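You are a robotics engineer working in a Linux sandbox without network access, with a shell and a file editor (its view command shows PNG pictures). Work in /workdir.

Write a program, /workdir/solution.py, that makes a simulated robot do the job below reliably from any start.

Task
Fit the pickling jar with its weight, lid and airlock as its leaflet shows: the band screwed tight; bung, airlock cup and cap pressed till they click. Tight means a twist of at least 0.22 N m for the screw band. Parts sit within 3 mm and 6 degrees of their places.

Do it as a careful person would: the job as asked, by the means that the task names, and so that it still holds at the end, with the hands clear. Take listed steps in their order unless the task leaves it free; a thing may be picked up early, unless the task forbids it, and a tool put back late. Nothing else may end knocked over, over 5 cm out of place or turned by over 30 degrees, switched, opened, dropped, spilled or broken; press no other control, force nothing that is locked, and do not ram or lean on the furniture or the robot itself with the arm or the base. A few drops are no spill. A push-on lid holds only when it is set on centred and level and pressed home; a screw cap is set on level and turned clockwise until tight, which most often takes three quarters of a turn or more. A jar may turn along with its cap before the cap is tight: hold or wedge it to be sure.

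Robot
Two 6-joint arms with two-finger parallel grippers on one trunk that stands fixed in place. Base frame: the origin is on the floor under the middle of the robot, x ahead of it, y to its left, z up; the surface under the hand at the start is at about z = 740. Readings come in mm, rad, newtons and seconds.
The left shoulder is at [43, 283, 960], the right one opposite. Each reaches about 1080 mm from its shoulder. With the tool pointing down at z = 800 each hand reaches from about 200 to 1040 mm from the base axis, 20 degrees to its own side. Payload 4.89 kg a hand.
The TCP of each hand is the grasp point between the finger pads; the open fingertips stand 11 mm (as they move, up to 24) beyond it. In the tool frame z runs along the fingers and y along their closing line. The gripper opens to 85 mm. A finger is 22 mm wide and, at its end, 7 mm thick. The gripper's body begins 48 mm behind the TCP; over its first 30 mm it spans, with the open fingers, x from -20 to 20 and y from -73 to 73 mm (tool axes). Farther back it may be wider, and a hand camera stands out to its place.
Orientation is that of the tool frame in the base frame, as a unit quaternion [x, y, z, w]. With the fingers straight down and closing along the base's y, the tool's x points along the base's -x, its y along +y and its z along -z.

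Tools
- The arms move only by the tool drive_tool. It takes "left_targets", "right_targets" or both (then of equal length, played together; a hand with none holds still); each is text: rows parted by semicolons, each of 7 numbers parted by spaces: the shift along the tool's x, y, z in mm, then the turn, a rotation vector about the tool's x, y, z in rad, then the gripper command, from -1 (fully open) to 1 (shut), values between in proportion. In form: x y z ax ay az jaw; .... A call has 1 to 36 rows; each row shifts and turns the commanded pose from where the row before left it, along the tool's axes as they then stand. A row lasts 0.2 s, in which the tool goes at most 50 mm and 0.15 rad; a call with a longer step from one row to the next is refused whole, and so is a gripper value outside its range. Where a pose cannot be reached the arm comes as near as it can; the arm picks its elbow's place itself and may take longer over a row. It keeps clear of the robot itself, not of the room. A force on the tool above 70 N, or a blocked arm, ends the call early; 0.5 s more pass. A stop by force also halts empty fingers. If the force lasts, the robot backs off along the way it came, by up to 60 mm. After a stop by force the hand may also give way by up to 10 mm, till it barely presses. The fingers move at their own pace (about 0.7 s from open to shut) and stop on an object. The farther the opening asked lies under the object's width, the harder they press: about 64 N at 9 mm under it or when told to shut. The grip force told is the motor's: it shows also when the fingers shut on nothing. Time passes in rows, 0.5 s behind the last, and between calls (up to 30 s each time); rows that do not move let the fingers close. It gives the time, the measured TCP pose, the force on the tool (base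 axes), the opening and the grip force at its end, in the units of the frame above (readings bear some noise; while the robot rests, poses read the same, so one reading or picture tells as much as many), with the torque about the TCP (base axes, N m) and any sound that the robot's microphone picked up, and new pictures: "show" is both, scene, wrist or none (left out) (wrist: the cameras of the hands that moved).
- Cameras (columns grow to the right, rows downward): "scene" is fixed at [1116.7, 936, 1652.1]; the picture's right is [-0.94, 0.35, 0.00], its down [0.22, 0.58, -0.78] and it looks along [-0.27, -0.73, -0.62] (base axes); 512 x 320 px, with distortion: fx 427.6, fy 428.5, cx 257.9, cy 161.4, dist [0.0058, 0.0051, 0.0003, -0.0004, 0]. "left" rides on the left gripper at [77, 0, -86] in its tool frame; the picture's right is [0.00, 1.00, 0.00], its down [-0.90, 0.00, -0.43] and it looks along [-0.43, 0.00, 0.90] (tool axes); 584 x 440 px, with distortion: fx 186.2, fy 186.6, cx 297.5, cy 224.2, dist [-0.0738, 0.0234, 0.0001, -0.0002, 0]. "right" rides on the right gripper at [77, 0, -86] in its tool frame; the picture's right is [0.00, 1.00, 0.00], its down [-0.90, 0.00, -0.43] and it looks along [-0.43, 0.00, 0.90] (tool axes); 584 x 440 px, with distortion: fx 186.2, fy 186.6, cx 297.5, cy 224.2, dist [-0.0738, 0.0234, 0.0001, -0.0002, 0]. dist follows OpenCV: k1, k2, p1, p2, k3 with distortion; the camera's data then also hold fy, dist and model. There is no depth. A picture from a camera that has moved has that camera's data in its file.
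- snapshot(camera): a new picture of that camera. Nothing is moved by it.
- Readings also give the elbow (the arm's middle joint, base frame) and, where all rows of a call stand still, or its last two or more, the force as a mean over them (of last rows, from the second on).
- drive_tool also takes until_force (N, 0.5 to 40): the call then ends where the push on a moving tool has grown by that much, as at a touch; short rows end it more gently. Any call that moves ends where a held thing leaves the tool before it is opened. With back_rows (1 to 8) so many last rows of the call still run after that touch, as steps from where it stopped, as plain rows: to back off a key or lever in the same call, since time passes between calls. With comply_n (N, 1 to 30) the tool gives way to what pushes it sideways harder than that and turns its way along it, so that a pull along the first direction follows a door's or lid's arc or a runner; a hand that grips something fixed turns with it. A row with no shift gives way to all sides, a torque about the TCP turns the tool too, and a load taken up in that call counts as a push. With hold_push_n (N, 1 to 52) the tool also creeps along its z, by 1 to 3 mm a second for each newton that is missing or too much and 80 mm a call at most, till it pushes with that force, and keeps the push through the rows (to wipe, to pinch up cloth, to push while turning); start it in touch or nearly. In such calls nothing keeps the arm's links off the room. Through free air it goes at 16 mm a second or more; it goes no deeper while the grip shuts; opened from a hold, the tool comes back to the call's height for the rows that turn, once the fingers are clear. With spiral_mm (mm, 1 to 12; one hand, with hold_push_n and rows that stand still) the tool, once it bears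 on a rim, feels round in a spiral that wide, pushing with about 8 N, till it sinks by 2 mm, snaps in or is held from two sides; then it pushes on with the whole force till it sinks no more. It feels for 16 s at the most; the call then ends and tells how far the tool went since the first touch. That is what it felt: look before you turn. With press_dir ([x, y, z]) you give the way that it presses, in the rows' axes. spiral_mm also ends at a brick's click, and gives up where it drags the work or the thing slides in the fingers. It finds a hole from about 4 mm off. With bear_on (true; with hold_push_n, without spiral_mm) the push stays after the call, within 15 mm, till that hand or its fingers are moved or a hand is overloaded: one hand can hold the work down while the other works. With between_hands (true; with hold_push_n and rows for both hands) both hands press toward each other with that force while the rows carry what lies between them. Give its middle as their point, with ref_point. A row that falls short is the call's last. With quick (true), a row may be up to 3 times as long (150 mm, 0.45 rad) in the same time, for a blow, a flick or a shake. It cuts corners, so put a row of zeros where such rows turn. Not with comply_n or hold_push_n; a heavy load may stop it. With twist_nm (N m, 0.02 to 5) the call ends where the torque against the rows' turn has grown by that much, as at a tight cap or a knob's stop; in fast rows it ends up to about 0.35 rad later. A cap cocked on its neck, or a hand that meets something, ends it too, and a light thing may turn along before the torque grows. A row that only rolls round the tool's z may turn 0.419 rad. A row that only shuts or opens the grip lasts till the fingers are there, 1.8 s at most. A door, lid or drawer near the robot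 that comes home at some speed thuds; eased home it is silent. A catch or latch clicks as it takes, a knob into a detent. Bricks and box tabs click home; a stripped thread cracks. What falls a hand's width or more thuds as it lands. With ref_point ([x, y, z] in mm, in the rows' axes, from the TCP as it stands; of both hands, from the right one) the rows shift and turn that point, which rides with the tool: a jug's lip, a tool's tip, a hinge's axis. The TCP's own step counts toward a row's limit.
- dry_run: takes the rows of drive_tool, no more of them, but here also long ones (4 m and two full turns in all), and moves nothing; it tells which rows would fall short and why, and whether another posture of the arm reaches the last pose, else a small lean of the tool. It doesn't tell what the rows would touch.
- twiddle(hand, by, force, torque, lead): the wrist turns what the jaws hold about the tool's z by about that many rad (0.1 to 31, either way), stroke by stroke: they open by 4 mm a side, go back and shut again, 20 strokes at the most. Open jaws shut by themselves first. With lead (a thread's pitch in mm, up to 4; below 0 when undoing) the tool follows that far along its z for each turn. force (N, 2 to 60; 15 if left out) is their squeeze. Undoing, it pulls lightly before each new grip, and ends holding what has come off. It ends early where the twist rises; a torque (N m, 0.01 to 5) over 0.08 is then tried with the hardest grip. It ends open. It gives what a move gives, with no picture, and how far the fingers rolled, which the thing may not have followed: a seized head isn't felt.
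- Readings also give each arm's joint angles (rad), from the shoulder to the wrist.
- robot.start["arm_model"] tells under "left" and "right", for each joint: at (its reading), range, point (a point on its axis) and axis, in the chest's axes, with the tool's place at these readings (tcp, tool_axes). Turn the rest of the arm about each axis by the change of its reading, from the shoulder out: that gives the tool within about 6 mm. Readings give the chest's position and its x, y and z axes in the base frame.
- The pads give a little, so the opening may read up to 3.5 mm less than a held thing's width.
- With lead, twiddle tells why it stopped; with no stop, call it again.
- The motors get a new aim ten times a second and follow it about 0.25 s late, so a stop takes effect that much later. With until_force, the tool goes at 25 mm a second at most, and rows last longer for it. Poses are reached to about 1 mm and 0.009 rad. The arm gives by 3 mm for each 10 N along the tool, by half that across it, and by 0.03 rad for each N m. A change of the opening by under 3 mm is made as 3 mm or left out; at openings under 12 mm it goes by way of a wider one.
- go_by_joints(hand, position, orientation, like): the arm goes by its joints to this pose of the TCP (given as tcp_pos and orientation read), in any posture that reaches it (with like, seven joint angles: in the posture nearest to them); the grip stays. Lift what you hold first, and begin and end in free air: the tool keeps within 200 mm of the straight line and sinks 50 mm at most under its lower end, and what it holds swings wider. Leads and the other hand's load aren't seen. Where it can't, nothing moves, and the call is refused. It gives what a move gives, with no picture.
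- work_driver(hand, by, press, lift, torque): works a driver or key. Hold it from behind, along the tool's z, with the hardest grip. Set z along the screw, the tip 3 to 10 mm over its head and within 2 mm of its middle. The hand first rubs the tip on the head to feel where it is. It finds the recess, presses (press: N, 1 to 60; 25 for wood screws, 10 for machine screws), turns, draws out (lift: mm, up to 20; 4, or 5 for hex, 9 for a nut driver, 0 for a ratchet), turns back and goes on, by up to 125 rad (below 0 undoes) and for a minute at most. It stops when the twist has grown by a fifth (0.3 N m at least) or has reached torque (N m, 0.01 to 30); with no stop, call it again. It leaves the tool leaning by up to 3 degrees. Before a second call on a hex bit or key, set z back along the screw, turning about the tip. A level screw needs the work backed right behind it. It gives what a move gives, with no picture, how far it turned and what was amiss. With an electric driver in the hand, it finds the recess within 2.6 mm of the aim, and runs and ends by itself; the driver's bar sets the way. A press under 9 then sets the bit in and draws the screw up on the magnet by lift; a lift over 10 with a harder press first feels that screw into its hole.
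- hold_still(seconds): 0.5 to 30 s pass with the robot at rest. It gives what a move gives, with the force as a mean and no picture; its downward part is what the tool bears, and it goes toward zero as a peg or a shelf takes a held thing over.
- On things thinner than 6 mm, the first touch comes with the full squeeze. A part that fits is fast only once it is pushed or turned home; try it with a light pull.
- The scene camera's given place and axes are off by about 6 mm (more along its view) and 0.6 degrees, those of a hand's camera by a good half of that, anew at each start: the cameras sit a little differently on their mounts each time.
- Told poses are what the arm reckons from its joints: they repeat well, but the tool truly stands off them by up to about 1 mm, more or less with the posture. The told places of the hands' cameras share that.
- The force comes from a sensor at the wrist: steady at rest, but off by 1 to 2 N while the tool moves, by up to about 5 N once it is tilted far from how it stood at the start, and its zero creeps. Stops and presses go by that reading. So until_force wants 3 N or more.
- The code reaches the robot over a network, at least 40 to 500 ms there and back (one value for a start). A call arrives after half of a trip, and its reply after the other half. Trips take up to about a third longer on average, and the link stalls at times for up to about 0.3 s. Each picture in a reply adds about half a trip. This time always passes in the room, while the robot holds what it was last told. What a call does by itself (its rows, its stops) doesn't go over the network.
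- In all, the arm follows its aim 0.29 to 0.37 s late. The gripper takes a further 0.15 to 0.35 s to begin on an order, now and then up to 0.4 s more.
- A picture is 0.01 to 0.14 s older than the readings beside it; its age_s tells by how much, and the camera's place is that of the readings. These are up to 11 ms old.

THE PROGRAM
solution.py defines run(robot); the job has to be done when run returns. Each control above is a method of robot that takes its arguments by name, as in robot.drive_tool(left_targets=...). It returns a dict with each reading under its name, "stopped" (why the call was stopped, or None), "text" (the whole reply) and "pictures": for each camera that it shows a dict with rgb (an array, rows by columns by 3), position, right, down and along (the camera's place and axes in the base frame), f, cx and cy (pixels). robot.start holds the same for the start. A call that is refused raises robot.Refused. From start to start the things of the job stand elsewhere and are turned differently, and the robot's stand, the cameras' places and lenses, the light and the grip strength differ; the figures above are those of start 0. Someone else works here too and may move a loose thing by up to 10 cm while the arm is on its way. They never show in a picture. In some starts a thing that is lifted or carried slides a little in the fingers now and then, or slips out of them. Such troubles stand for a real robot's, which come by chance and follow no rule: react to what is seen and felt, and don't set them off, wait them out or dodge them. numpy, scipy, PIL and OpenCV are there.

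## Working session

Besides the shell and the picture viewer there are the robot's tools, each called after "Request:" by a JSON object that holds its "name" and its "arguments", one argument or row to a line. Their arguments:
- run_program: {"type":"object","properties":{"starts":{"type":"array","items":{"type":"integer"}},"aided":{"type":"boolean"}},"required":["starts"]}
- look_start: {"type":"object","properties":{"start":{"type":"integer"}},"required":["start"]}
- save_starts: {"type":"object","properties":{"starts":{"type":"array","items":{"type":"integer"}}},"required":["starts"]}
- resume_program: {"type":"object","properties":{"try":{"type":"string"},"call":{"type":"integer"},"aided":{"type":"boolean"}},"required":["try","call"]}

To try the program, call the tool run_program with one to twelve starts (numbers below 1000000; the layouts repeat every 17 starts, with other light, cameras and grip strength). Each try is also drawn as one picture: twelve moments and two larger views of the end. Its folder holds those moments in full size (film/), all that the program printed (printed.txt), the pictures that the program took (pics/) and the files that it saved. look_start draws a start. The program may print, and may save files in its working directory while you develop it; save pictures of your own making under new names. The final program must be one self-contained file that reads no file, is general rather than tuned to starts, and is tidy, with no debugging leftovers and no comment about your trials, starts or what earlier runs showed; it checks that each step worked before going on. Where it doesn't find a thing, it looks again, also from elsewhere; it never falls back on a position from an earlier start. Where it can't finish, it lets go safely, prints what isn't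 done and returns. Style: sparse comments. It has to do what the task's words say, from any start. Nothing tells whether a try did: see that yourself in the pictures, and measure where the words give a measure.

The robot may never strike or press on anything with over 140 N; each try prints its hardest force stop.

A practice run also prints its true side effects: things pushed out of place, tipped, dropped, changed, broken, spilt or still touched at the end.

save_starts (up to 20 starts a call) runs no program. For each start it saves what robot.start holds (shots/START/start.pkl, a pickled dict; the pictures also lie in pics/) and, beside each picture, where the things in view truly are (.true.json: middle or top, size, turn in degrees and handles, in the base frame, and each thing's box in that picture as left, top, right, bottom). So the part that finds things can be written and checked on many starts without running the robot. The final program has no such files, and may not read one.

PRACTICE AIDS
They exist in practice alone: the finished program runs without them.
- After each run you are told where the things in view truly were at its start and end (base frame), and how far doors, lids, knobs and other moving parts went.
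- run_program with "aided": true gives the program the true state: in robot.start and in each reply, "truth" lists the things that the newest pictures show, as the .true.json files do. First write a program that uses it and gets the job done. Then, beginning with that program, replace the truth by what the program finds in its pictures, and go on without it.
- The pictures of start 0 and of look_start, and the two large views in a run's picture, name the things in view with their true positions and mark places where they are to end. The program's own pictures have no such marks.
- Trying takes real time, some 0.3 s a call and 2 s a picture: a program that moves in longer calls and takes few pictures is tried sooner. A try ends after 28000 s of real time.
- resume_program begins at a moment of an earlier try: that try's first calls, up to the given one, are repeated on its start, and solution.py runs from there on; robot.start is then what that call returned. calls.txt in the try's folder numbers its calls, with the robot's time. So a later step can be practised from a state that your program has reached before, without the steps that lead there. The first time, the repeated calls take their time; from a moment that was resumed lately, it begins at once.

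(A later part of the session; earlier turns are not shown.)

Request:
{"name": "run_program", "arguments": {
  "starts": [510,511,512,515,516,518,519,520,523,524,525,526],
  "aided": true
}}

```text
start 510: the program ran to its end; ended at 1958 s after 1244 calls; force stops 0; side effects: none; picture: runs/021_start510/film.png
truly, at the start (base frame, mm): pickling jar middle [833.0, -32.0, 807.0], turned 142.0 degrees; pickle follower middle [839.0, -184.0, 766.0], turned -67.0 degrees; stone weight middle [732.0, -358.0, 753.0], turned 22.0 degrees; pickling lid middle [757.0, -179.0, 756.0], turned 157.0 degrees; airlock bell middle [828.0, 128.0, 766.0], turned -126.0 degrees; screw band middle [867.0, -277.0, 754.0], turned 0.0 degrees; rubber bung middle [905.0, 110.0, 756.0], turned 129.0 degrees; airlock cup middle [745.0, 214.0, 763.0], turned -10.0 degrees; airlock cap middle [991.0, 229.0, 746.0], turned -130.0 degrees; pickling leaflet middle [585.0, 43.0, 873.0], turned 96.0 degrees; jar lid tray middle [820.0, -230.0, 746.0], turned 90.0 degrees; airlock tray middle [820.0, 170.0, 751.0], turned 90.0 degrees
truly, at the end (base frame, mm): pickling jar middle [832.0, -32.0, 807.0], turned 134.0 degrees; stone weight middle [833.0, -33.0, 849.0], turned 39.0 degrees; pickling lid middle [832.0, -32.0, 879.0], turned 172.0 degrees; airlock bell middle [869.0, 23.0, 752.0], turned 98.0 degrees; screw band middle [832.0, -32.0, 872.0], turned -83.0 degrees; rubber bung middle [832.0, -32.0, 890.0], turned 129.0 degrees; airlock cup middle [832.0, -32.0, 916.0], turned -172.0 degrees; airlock cap middle [991.0, 229.0, 746.0], turned -130.0 degrees; green t-shirt middle [741.0, -512.0, 772.0], its own corners (two of the hem, then the upper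 outer ends) [[745.0, -591.0, 741.0], [737.0, -519.0, 741.0], [839.0, -463.0, 741.0], [664.0, -567.0, 741.0]], the middle of its top edge [763.0, -428.0, 745.0], 21% lying open
the lid is not where it was. | the fingers met something at the cup. | the cup left the fingers. | the bell left the fingers. | the bell does not go in. | the bell does not go in. | no hand can get at the bell. | the bell does not go in. | the bell does not go in. | the bell does not go in. | Stopped: the bell could not be fitted. Not fitted: bell, cap. END 1244

start 511: the program ran to its end; ended at 881 s after 446 calls; force stops 0; side effects: none; picture: runs/021_start511/film.png
truly, at the start (base frame, mm): pickling jar middle [682.0, -64.0, 807.0], turned -108.0 degrees; pickle follower middle [788.0, -213.0, 766.0], turned -56.0 degrees; stone weight middle [677.0, -352.0, 759.0], turned -142.0 degrees; pickling lid middle [673.0, -233.0, 756.0], turned 90.0 degrees; airlock bell middle [641.0, 76.0, 766.0], turned -152.0 degrees; screw band middle [767.0, -327.0, 754.0], turned 0.0 degrees; rubber bung middle [706.0, 97.0, 756.0], turned 132.0 degrees; airlock cup middle [715.0, 183.0, 763.0], turned 57.0 degrees; airlock cap middle [869.0, 173.0, 746.0], turned 13.0 degrees; pickling leaflet middle [475.0, -79.0, 873.0], turned 94.0 degrees; airlock tray middle [720.0, 120.0, 751.0], turned 90.0 degrees; jar lid tray middle [720.0, -280.0, 746.0], turned 90.0 degrees
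truly, at the end (base frame, mm): pickling jar middle [682.0, -64.0, 807.0], turned -111.0 degrees; stone weight middle [682.0, -64.0, 849.0], turned -113.0 degrees; pickling lid middle [681.0, -64.0, 879.0], turned 96.0 degrees; airlock bell middle [641.0, 76.0, 766.0], turned -152.0 degrees; screw band middle [682.0, -64.0, 872.0], turned -78.0 degrees; rubber bung middle [616.0, -45.0, 750.0], turned -32.0 degrees; airlock cup middle [715.0, 183.0, 763.0], turned 142.0 degrees; airlock cap middle [869.0, 173.0, 746.0], turned 13.0 degrees; green t-shirt middle [641.0, -562.0, 772.0], its own corners (two of the hem, then the upper outer ends) [[645.0, -641.0, 741.0], [637.0, -569.0, 741.0], [739.0, -513.0, 741.0], [564.0, -617.0, 741.0]], the middle of its top edge [663.0, -478.0, 745.0], 21% lying open
the bung left the fingers. | no hand can get at the bung. | no hand can get at the bung. | the bung is not in sight. | no hand can get at the bung. | no hand can get at the bung. | no hand can get at the bung. | Stopped: the bung could not be fitted. Not fitted: bung, cup, bell, cap. END 446

start 512: the program ran to its end; ended at 703 s after 310 calls; force stops 0; side effects: none; picture: runs/021_start512/film.png
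truly, at the start (base frame, mm): pickling jar middle [606.0, -75.0, 807.0], turned 173.0 degrees; pickle follower middle [693.0, -214.0, 766.0], turned 23.0 degrees; stone weight middle [685.0, -428.0, 753.0], turned -109.0 degrees; pickling lid middle [623.0, -233.0, 756.0], turned 90.0 degrees; airlock bell middle [592.0, 115.0, 766.0], turned -47.0 degrees; screw band middle [717.0, -327.0, 754.0], turned 0.0 degrees; rubber bung middle [658.0, 87.0, 756.0], turned -88.0 degrees; airlock cup middle [635.0, 179.0, 763.0], turned -1.0 degrees; airlock cap middle [754.0, 250.0, 746.0], turned 171.0 degrees; jar lid tray middle [670.0, -280.0, 746.0], turned 90.0 degrees; airlock tray middle [658.0, 105.0, 751.0], turned 96.0 degrees; pickling leaflet middle [414.0, -51.0, 873.0], turned 87.0 degrees; green t-shirt middle [591.0, -562.0, 772.0], its own corners (two of the hem, then the upper outer ends) [[595.0, -641.0, 741.0], [587.0, -569.0, 741.0], [689.0, -513.0, 741.0], [514.0, -617.0, 741.0]], the middle of its top edge [613.0, -478.0, 745.0], 21% lying open
truly, at the end (base frame, mm): pickling jar middle [606.0, -75.0, 807.0], turned 173.0 degrees; pickle follower middle [676.0, -19.0, 752.0], turned 84.0 degrees; stone weight middle [685.0, -428.0, 753.0], turned -109.0 degrees; pickling lid middle [623.0, -233.0, 756.0], turned 90.0 degrees; airlock bell middle [592.0, 115.0, 766.0], turned -47.0 degrees; screw band middle [717.0, -327.0, 754.0], turned 0.0 degrees; rubber bung middle [658.0, 87.0, 756.0], turned -88.0 degrees; airlock cup middle [635.0, 179.0, 763.0], turned -88.0 degrees; airlock cap middle [754.0, 250.0, 746.0], turned 171.0 degrees; green t-shirt middle [591.0, -562.0, 772.0], its own corners (two of the hem, then the upper outer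 ends) [[595.0, -641.0, 741.0], [587.0, -569.0, 741.0], [689.0, -513.0, 741.0], [514.0, -617.0, 741.0]], the middle of its top edge [613.0, -478.0, 745.0], 21% lying open; jar lid tray middle [670.0, -280.0, 746.0], turned 90.0 degrees
the follower left the fingers. | the follower is not in sight. | the follower is not in sight. | the follower is not in sight. | the follower is not in sight. | the follower is not in sight. | the follower is not in sight. | Stopped: the follower could not be fitted. Not fitted: follower, weight, lid, band, bung, cup, bell, cap. END 310

start 515: the program ran to its end; ended at 799 s after 513 calls; force stops 0; side effects: none; picture: runs/021_start515/film.png
truly, at the start (base frame, mm): pickling jar middle [619.0, -12.0, 807.0], turned -116.0 degrees; pickle follower middle [739.0, -166.0, 766.0], turned 165.0 degrees; stone weight middle [633.0, -373.0, 753.0], turned 66.0 degrees; pickling lid middle [637.0, -181.0, 756.0], turned 99.0 degrees; airlock bell middle [644.0, 132.0, 766.0], turned 33.0 degrees; screw band middle [717.0, -277.0, 754.0], turned 0.0 degrees; rubber bung middle [689.0, 118.0, 756.0], turned -99.0 degrees; airlock cup middle [621.0, 203.0, 779.0], turned 0.0 degrees; airlock cap middle [749.0, 318.0, 746.0], turned -178.0 degrees; pickling leaflet middle [407.0, -111.0, 873.0], turned 91.0 degrees; jar lid tray middle [670.0, -230.0, 746.0], turned 90.0 degrees; airlock tray middle [670.0, 170.0, 751.0], turned 90.0 degrees; green t-shirt middle [591.0, -512.0, 772.0], its own corners (two of the hem, then the upper outer ends) [[595.0, -591.0, 741.0], [587.0, -519.0, 741.0], [689.0, -463.0, 741.0], [514.0, -567.0, 741.0]], the middle of its top edge [613.0, -428.0, 745.0], 21% lying open
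truly, at the end (base frame, mm): pickling jar middle [621.0, -11.0, 807.0], turned -121.0 degrees; stone weight middle [621.0, -11.0, 849.0], turned 102.0 degrees; pickling lid middle [621.0, -10.0, 879.0], turned 96.0 degrees; airlock bell middle [621.0, -10.0, 925.0], turned 24.0 degrees; screw band middle [621.0, -11.0, 872.0], turned -80.0 degrees; rubber bung middle [621.0, -10.0, 890.0], turned -112.0 degrees; airlock cup middle [621.0, -10.0, 916.0], turned -10.0 degrees; airlock cap middle [621.0, -10.0, 948.0], turned 112.0 degrees; green t-shirt middle [591.0, -512.0, 772.0], its own corners (two of the hem, then the upper outer ends) [[595.0, -591.0, 741.0], [587.0, -519.0, 741.0], [689.0, -463.0, 741.0], [514.0, -567.0, 741.0]], the middle of its top edge [613.0, -428.0, 745.0], 21% lying open
the lid left the fingers. | the band left the fingers. | the cap has shifted in the fingers. | The jar is fitted. END 513

start 516: the program ran to its end; ended at 936 s after 573 calls; force stops 0; side effects: none; picture: runs/021_start516/film.png
truly, at the start (base frame, mm): pickling jar middle [651.0, -41.0, 807.0], turned 64.0 degrees; pickle follower middle [789.0, -157.0, 766.0], turned 9.0 degrees; stone weight middle [693.0, -246.0, 759.0], turned 90.0 degrees; pickling lid middle [673.0, -183.0, 756.0], turned 90.0 degrees; airlock bell middle [674.0, 152.0, 766.0], turned -53.0 degrees; screw band middle [767.0, -277.0, 754.0], turned 0.0 degrees; rubber bung middle [735.0, 160.0, 756.0], turned -15.0 degrees; airlock cup middle [628.0, 234.0, 779.0], turned 48.0 degrees; airlock cap middle [796.0, 204.0, 752.0], turned 17.0 degrees; airlock tray middle [723.0, 169.0, 751.0], turned 94.0 degrees; pickling leaflet middle [464.0, -67.0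, 873.0], turned 90.0 degrees; jar lid tray middle [720.0, -230.0, 746.0], turned 90.0 degrees
truly, at the end (base frame, mm): pickling jar middle [650.0, -41.0, 807.0], turned 58.0 degrees; stone weight middle [651.0, -41.0, 849.0], turned 96.0 degrees; pickling lid middle [649.0, -41.0, 879.0], turned 100.0 degrees; airlock bell middle [647.0, -40.0, 925.0], turned -177.0 degrees; screw band middle [650.0, -41.0, 872.0], turned -82.0 degrees; rubber bung middle [649.0, -41.0, 890.0], turned -22.0 degrees; airlock cup middle [649.0, -41.0, 916.0], turned 27.0 degrees; airlock cap middle [649.0, -41.0, 948.0], turned -3.0 degrees; green t-shirt middle [641.0, -512.0, 772.0], its own corners (two of the hem, then the upper outer ends) [[645.0, -591.0, 741.0], [637.0, -519.0, 741.0], [739.0, -463.0, 741.0], [564.0, -567.0, 741.0]], the middle of its top edge [663.0, -428.0, 745.0], 21% lying open
the lid left the fingers. | the bell left the fingers. | the bell is not where it was. | The jar is fitted. END 573

start 518: the program ran to its end; ended at 905 s after 563 calls; force stops 0; side effects: none; picture: runs/021_start518/film.png
truly, at the start (base frame, mm): pickling jar middle [731.0, 8.0, 807.0], turned 36.0 degrees; pickle follower middle [817.0, -133.0, 766.0], turned 90.0 degrees; stone weight middle [742.0, -207.0, 759.0], turned -174.0 degrees; pickling lid middle [723.0, -133.0, 756.0], turned 90.0 degrees; airlock bell middle [783.0, 294.0, 766.0], turned 161.0 degrees; screw band middle [750.0, -322.0, 748.0], turned -7.0 degrees; rubber bung middle [812.0, 111.0, 751.0], turned -147.0 degrees; airlock cup middle [706.0, 206.0, 763.0], turned -20.0 degrees; airlock cap middle [805.0, 383.0, 746.0], turned 30.0 degrees; pickling leaflet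 middle [524.0, 5.0, 873.0], turned 89.0 degrees; airlock tray middle [770.0, 220.0, 751.0], turned 90.0 degrees
truly, at the end (base frame, mm): pickling jar middle [730.0, 8.0, 807.0], turned 27.0 degrees; stone weight middle [731.0, 9.0, 849.0], turned -164.0 degrees; pickling lid middle [730.0, 8.0, 879.0], turned 91.0 degrees; airlock bell middle [728.0, 8.0, 925.0], turned 157.0 degrees; screw band middle [730.0, 8.0, 872.0], turned -80.0 degrees; rubber bung middle [730.0, 7.0, 890.0], turned 66.0 degrees; airlock cup middle [730.0, 7.0, 916.0], turned 72.0 degrees; airlock cap middle [730.0, 7.0, 948.0], turned 0.0 degrees; green t-shirt middle [691.0, -462.0, 772.0], its own corners (two of the hem, then the upper outer ends) [[695.0, -541.0, 741.0], [687.0, -469.0, 741.0], [789.0, -413.0, 741.0], [614.0, -517.0, 741.0]], the middle of its top edge [713.0, -378.0, 745.0], 21% lying open
the bung left the fingers. | the bell left the fingers. | The jar is fitted. END 563

start 519: the program ran to its end; ended at 1253 s after 685 calls; force stops 0; side effects: none; picture: runs/021_start519/film.png
truly, at the start (base frame, mm): pickling jar middle [830.0, 107.0, 807.0], turned 180.0 degrees; pickle follower middle [867.0, -83.0, 766.0], turned 90.0 degrees; stone weight middle [774.0, -271.0, 753.0], turned -136.0 degrees; pickling lid middle [773.0, -83.0, 756.0], turned 90.0 degrees; airlock bell middle [841.0, 227.0, 766.0], turned -108.0 degrees; screw band middle [800.0, -168.0, 754.0], turned -55.0 degrees; rubber bung middle [907.0, 252.0, 756.0], turned -80.0 degrees; airlock cup middle [679.0, 240.0, 757.0], turned -179.0 degrees; airlock cap middle [865.0, 429.0, 746.0], turned 35.0 degrees; pickling leaflet middle [570.0, 159.0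, 873.0], turned 91.0 degrees
truly, at the end (base frame, mm): pickling jar middle [831.0, 106.0, 807.0], turned 174.0 degrees; stone weight middle [830.0, 106.0, 849.0], turned 155.0 degrees; pickling lid middle [831.0, 105.0, 879.0], turned 93.0 degrees; airlock bell middle [830.0, 104.0, 925.0], turned -118.0 degrees; screw band middle [831.0, 106.0, 872.0], turned -64.0 degrees; rubber bung middle [831.0, 106.0, 890.0], turned -87.0 degrees; airlock cup middle [831.0, 106.0, 916.0], turned 114.0 degrees; airlock cap middle [831.0, 106.0, 948.0], turned 18.0 degrees; green t-shirt middle [741.0, -412.0, 772.0], its own corners (two of the hem, then the upper outer ends) [[745.0, -491.0, 741.0], [737.0, -419.0, 741.0], [839.0, -363.0, 741.0], [664.0, -467.0, 741.0]], the middle of its top edge [763.0, -328.0, 745.0], 21% lying open
the weight left the fingers. | the band is not where it was. | the band left the fingers. | the cup left the fingers. | The jar is fitted. END 685

start 520: the program ran to its end; ended at 2169 s after 1090 calls; force stops 0; side effects: none; picture: runs/021_start520/film.png
truly, at the start (base frame, mm): pickling jar middle [762.0, -29.0, 807.0], turned 154.0 degrees; pickle follower middle [798.0, -183.0, 766.0], turned -61.0 degrees; stone weight middle [733.0, -292.0, 759.0], turned 175.0 degrees; pickling lid middle [723.0, -183.0, 756.0], turned 90.0 degrees; airlock bell middle [738.0, 182.0, 766.0], turned -98.0 degrees; screw band middle [817.0, -277.0, 754.0], turned 0.0 degrees; rubber bung middle [690.0, 220.0, 756.0], turned 36.0 degrees; airlock cup middle [895.0, 166.0, 757.0], turned -4.0 degrees; airlock cap middle [810.0, 203.0, 752.0], turned -34.0 degrees; jar lid tray middle [770.0, -230.0, 746.0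], turned 90.0 degrees; pickling leaflet middle [534.0, 17.0, 873.0], turned 90.0 degrees; green t-shirt middle [691.0, -512.0, 772.0], its own corners (two of the hem, then the upper outer ends) [[695.0, -591.0, 741.0], [687.0, -519.0, 741.0], [789.0, -463.0, 741.0], [614.0, -567.0, 741.0]], the middle of its top edge [713.0, -428.0, 745.0], 21% lying open; airlock tray middle [770.0, 185.0, 751.0], turned 89.0 degrees
truly, at the end (base frame, mm): pickling jar middle [763.0, -28.0, 807.0], turned 148.0 degrees; stone weight middle [762.0, -28.0, 849.0], turned -172.0 degrees; pickling lid middle [763.0, -28.0, 879.0], turned 98.0 degrees; airlock bell middle [763.0, -29.0, 925.0], turned 164.0 degrees; screw band middle [763.0, -28.0, 872.0], turned -98.0 degrees; rubber bung middle [762.0, -28.0, 890.0], turned 14.0 degrees; airlock cup middle [762.0, -28.0, 916.0], turned 107.0 degrees; airlock cap middle [762.0, -28.0, 948.0], turned -56.0 degrees; green t-shirt middle [691.0, -512.0, 772.0], its own corners (two of the hem, then the upper outer ends) [[695.0, -591.0, 741.0], [687.0, -519.0, 741.0], [789.0, -463.0, 741.0], [614.0, -567.0, 741.0]], the middle of its top edge [713.0, -428.0, 745.0], 21% lying open
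the follower left the fingers. | the band left the fingers. | the bell left the fingers. | the bell does not go in. | the bell does not go in. | no hand can get at the bell. | the bell does not go in. | The jar is fitted. END 1090

start 523: the program ran to its end; ended at 1233 s after 681 calls; force stops 0; side effects: none; picture: runs/021_start523/film.png
truly, at the start (base frame, mm): pickling jar middle [742.0, -3.0, 807.0], turned -179.0 degrees; pickle follower middle [794.0, -109.0, 766.0], turned -13.0 degrees; stone weight middle [662.0, -313.0, 753.0], turned 126.0 degrees; pickling lid middle [723.0, -133.0, 756.0], turned 90.0 degrees; airlock bell middle [733.0, 188.0, 766.0], turned -145.0 degrees; screw band middle [817.0, -227.0, 754.0], turned 0.0 degrees; rubber bung middle [726.0, 235.0, 756.0], turned -97.0 degrees; airlock cup middle [700.0, 287.0, 763.0], turned 118.0 degrees; airlock cap middle [824.0, 373.0, 746.0], turned -97.0 degrees; jar lid tray middle [770.0, -180.0, 746.0], turned 90.0 degrees; pickling leaflet middle [513.0, 24.0, 873.0], turned 90.0 degrees; green t-shirt middle [691.0, -462.0, 772.0], its own corners (two of the hem, then the upper outer ends) [[695.0, -541.0, 741.0], [687.0, -469.0, 741.0], [789.0, -413.0, 741.0], [614.0, -517.0, 741.0]], the middle of its top edge [713.0, -378.0, 745.0], 21% lying open
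truly, at the end (base frame, mm): pickling jar middle [740.0, -5.0, 807.0], turned 175.0 degrees; stone weight middle [741.0, -4.0, 849.0], turned 135.0 degrees; pickling lid middle [740.0, -5.0, 879.0], turned -58.0 degrees; airlock bell middle [740.0, -6.0, 925.0], turned -159.0 degrees; screw band middle [740.0, -5.0, 872.0], turned -83.0 degrees; rubber bung middle [741.0, -5.0, 890.0], turned -113.0 degrees; airlock cup middle [741.0, -5.0, 916.0], turned 5.0 degrees; airlock cap middle [741.0, -5.0, 948.0], turned -126.0 degrees; green t-shirt middle [691.0, -462.0, 772.0], its own corners (two of the hem, then the upper outer ends) [[695.0, -541.0, 741.0], [687.0, -469.0, 741.0], [789.0, -413.0, 741.0], [614.0, -517.0, 741.0]], the middle of its top edge [713.0, -378.0, 745.0], 21% lying open
the lid left the fingers. | the cup left the fingers. | the cup sits badly in the fingers. | The jar is fitted. END 681

start 524: the program ran to its end; ended at 1231 s after 632 calls; force stops 0; side effects: none; picture: runs/021_start524/film.png
truly, at the start (base frame, mm): pickling jar middle [841.0, -21.0, 807.0], turned 131.0 degrees; pickle follower middle [867.0, -181.0, 766.0], turned 92.0 degrees; stone weight middle [755.0, -304.0, 759.0], turned -177.0 degrees; pickling lid middle [773.0, -184.0, 756.0], turned 92.0 degrees; airlock bell middle [751.0, 172.0, 766.0], turned 89.0 degrees; screw band middle [866.0, -255.0, 754.0], turned 77.0 degrees; rubber bung middle [856.0, 91.0, 756.0], turned -123.0 degrees; airlock cup middle [812.0, 244.0, 763.0], turned 1.0 degrees; airlock cap middle [1011.0, 192.0, 746.0], turned -33.0 degrees; pickling leaflet middle [566.0, -3.0, 873.0], turned 92.0 degrees; airlock tray middle [820.0, 170.0, 751.0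], turned 90.0 degrees
truly, at the end (base frame, mm): pickling jar middle [842.0, -19.0, 807.0], turned 128.0 degrees; stone weight middle [841.0, -19.0, 849.0], turned 170.0 degrees; pickling lid middle [841.0, -18.0, 879.0], turned 97.0 degrees; airlock bell middle [841.0, -19.0, 925.0], turned 70.0 degrees; screw band middle [842.0, -19.0, 872.0], turned -3.0 degrees; rubber bung middle [841.0, -18.0, 890.0], turned -114.0 degrees; airlock cup middle [841.0, -18.0, 916.0], turned -10.0 degrees; airlock cap middle [841.0, -18.0, 948.0], turned -113.0 degrees; green t-shirt middle [741.0, -512.0, 772.0], its own corners (two of the hem, then the upper outer ends) [[745.0, -591.0, 741.0], [737.0, -519.0, 741.0], [839.0, -463.0, 741.0], [664.0, -567.0, 741.0]], the middle of its top edge [763.0, -428.0, 745.0], 21% lying open
the weight left the fingers. | the bung is not fast. | the cap left the fingers. | The jar is fitted. END 632

start 525: the program ran to its end; ended at 768 s after 496 calls; force stops 0; side effects: none; picture: runs/021_start525/film.png
truly, at the start (base frame, mm): pickling jar middle [684.0, 64.0, 807.0], turned -164.0 degrees; pickle follower middle [767.0, -83.0, 766.0], turned 90.0 degrees; stone weight middle [629.0, -275.0, 753.0], turned -30.0 degrees; pickling lid middle [673.0, -83.0, 756.0], turned 90.0 degrees; airlock bell middle [699.0, 236.0, 766.0], turned 44.0 degrees; screw band middle [658.0, -179.0, 754.0], turned 17.0 degrees; rubber bung middle [767.0, 223.0, 756.0], turned 0.0 degrees; airlock cup middle [682.0, 288.0, 763.0], turned -153.0 degrees; airlock cap middle [759.0, 286.0, 752.0], turned 52.0 degrees; pickling leaflet middle [486.0, 88.0, 873.0], turned 89.0 degrees; airlock tray middle [720.0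, 270.0, 751.0], turned 90.0 degrees; jar lid tray middle [720.0, -130.0, 746.0], turned 90.0 degrees; green t-shirt middle [641.0, -412.0, 772.0], its own corners (two of the hem, then the upper outer ends) [[645.0, -491.0, 741.0], [637.0, -419.0, 741.0], [739.0, -363.0, 741.0], [564.0, -467.0, 741.0]], the middle of its top edge [663.0, -328.0, 745.0], 21% lying open
truly, at the end (base frame, mm): pickling jar middle [685.0, 62.0, 807.0], turned -167.0 degrees; stone weight middle [685.0, 61.0, 849.0], turned -11.0 degrees; pickling lid middle [685.0, 62.0, 879.0], turned 97.0 degrees; airlock bell middle [685.0, 63.0, 925.0], turned 38.0 degrees; screw band middle [685.0, 62.0, 872.0], turned -61.0 degrees; rubber bung middle [686.0, 62.0, 890.0], turned -7.0 degrees; airlock cup middle [686.0, 62.0, 916.0], turned 157.0 degrees; airlock cap middle [686.0, 62.0, 948.0], turned 32.0 degrees; green t-shirt middle [641.0, -412.0, 772.0], its own corners (two of the hem, then the upper outer ends) [[645.0, -491.0, 741.0], [637.0, -419.0, 741.0], [739.0, -363.0, 741.0], [564.0, -467.0, 741.0]], the middle of its top edge [663.0, -328.0, 745.0], 21% lying open
the follower left the fingers. | the weight left the fingers. | The jar is fitted. END 496

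start 526: the program ran to its end; ended at 1008 s after 606 calls; force stops 0; side effects: none; picture: runs/021_start526/film.png
truly, at the start (base frame, mm): pickling jar middle [715.0, -100.0, 807.0], turned 49.0 degrees; pickle follower middle [767.0, -233.0, 766.0], turned 90.0 degrees; stone weight middle [656.0, -294.0, 759.0], turned 91.0 degrees; pickling lid middle [673.0, -233.0, 756.0], turned 90.0 degrees; airlock bell middle [707.0, 104.0, 766.0], turned 76.0 degrees; screw band middle [767.0, -327.0, 754.0], turned 0.0 degrees; rubber bung middle [793.0, 31.0, 756.0], turned -175.0 degrees; airlock cup middle [639.0, 72.0, 763.0], turned -36.0 degrees; airlock cap middle [826.0, 254.0, 746.0], turned 75.0 degrees; pickling leaflet middle [479.0, -75.0, 873.0], turned 87.0 degrees; jar lid tray middle [720.0, -280.0, 746.0], turned 90.0 degrees; airlock tray middle [712.0, 111.0, 751.0], turned 86.0 degrees; green t-shirt middle [641.0, -562.0, 772.0], its own corners (two of the hem, then the upper outer ends) [[645.0, -641.0, 741.0], [637.0, -569.0, 741.0], [739.0, -513.0, 741.0], [564.0, -617.0, 741.0]], the middle of its top edge [663.0, -478.0, 745.0], 21% lying open
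truly, at the end (base frame, mm): pickling jar middle [717.0, -99.0, 807.0], turned 45.0 degrees; pickle follower middle [716.0, -99.0, 852.0], turned 93.0 degrees; stone weight middle [717.0, -99.0, 849.0], turned 98.0 degrees; pickling lid middle [716.0, -99.0, 879.0], turned 95.0 degrees; airlock bell middle [716.0, -98.0, 925.0], turned 31.0 degrees; screw band middle [717.0, -99.0, 872.0], turned -84.0 degrees; rubber bung middle [716.0, -98.0, 890.0], turned -73.0 degrees; airlock cup middle [716.0, -98.0, 916.0], turned -49.0 degrees; airlock cap middle [717.0, -98.0, 948.0], turned 44.0 degrees; green t-shirt middle [641.0, -562.0, 772.0], its own corners (two of the hem, then the upper outer ends) [[645.0, -641.0, 741.0], [637.0, -569.0, 741.0], [739.0, -513.0, 741.0], [564.0, -617.0, 741.0]], the middle of its top edge [663.0, -478.0, 745.0], 21% lying open
the weight left the fingers. | the bung left the fingers. | the bell is not where it was. | The jar is fitted. END 606
```

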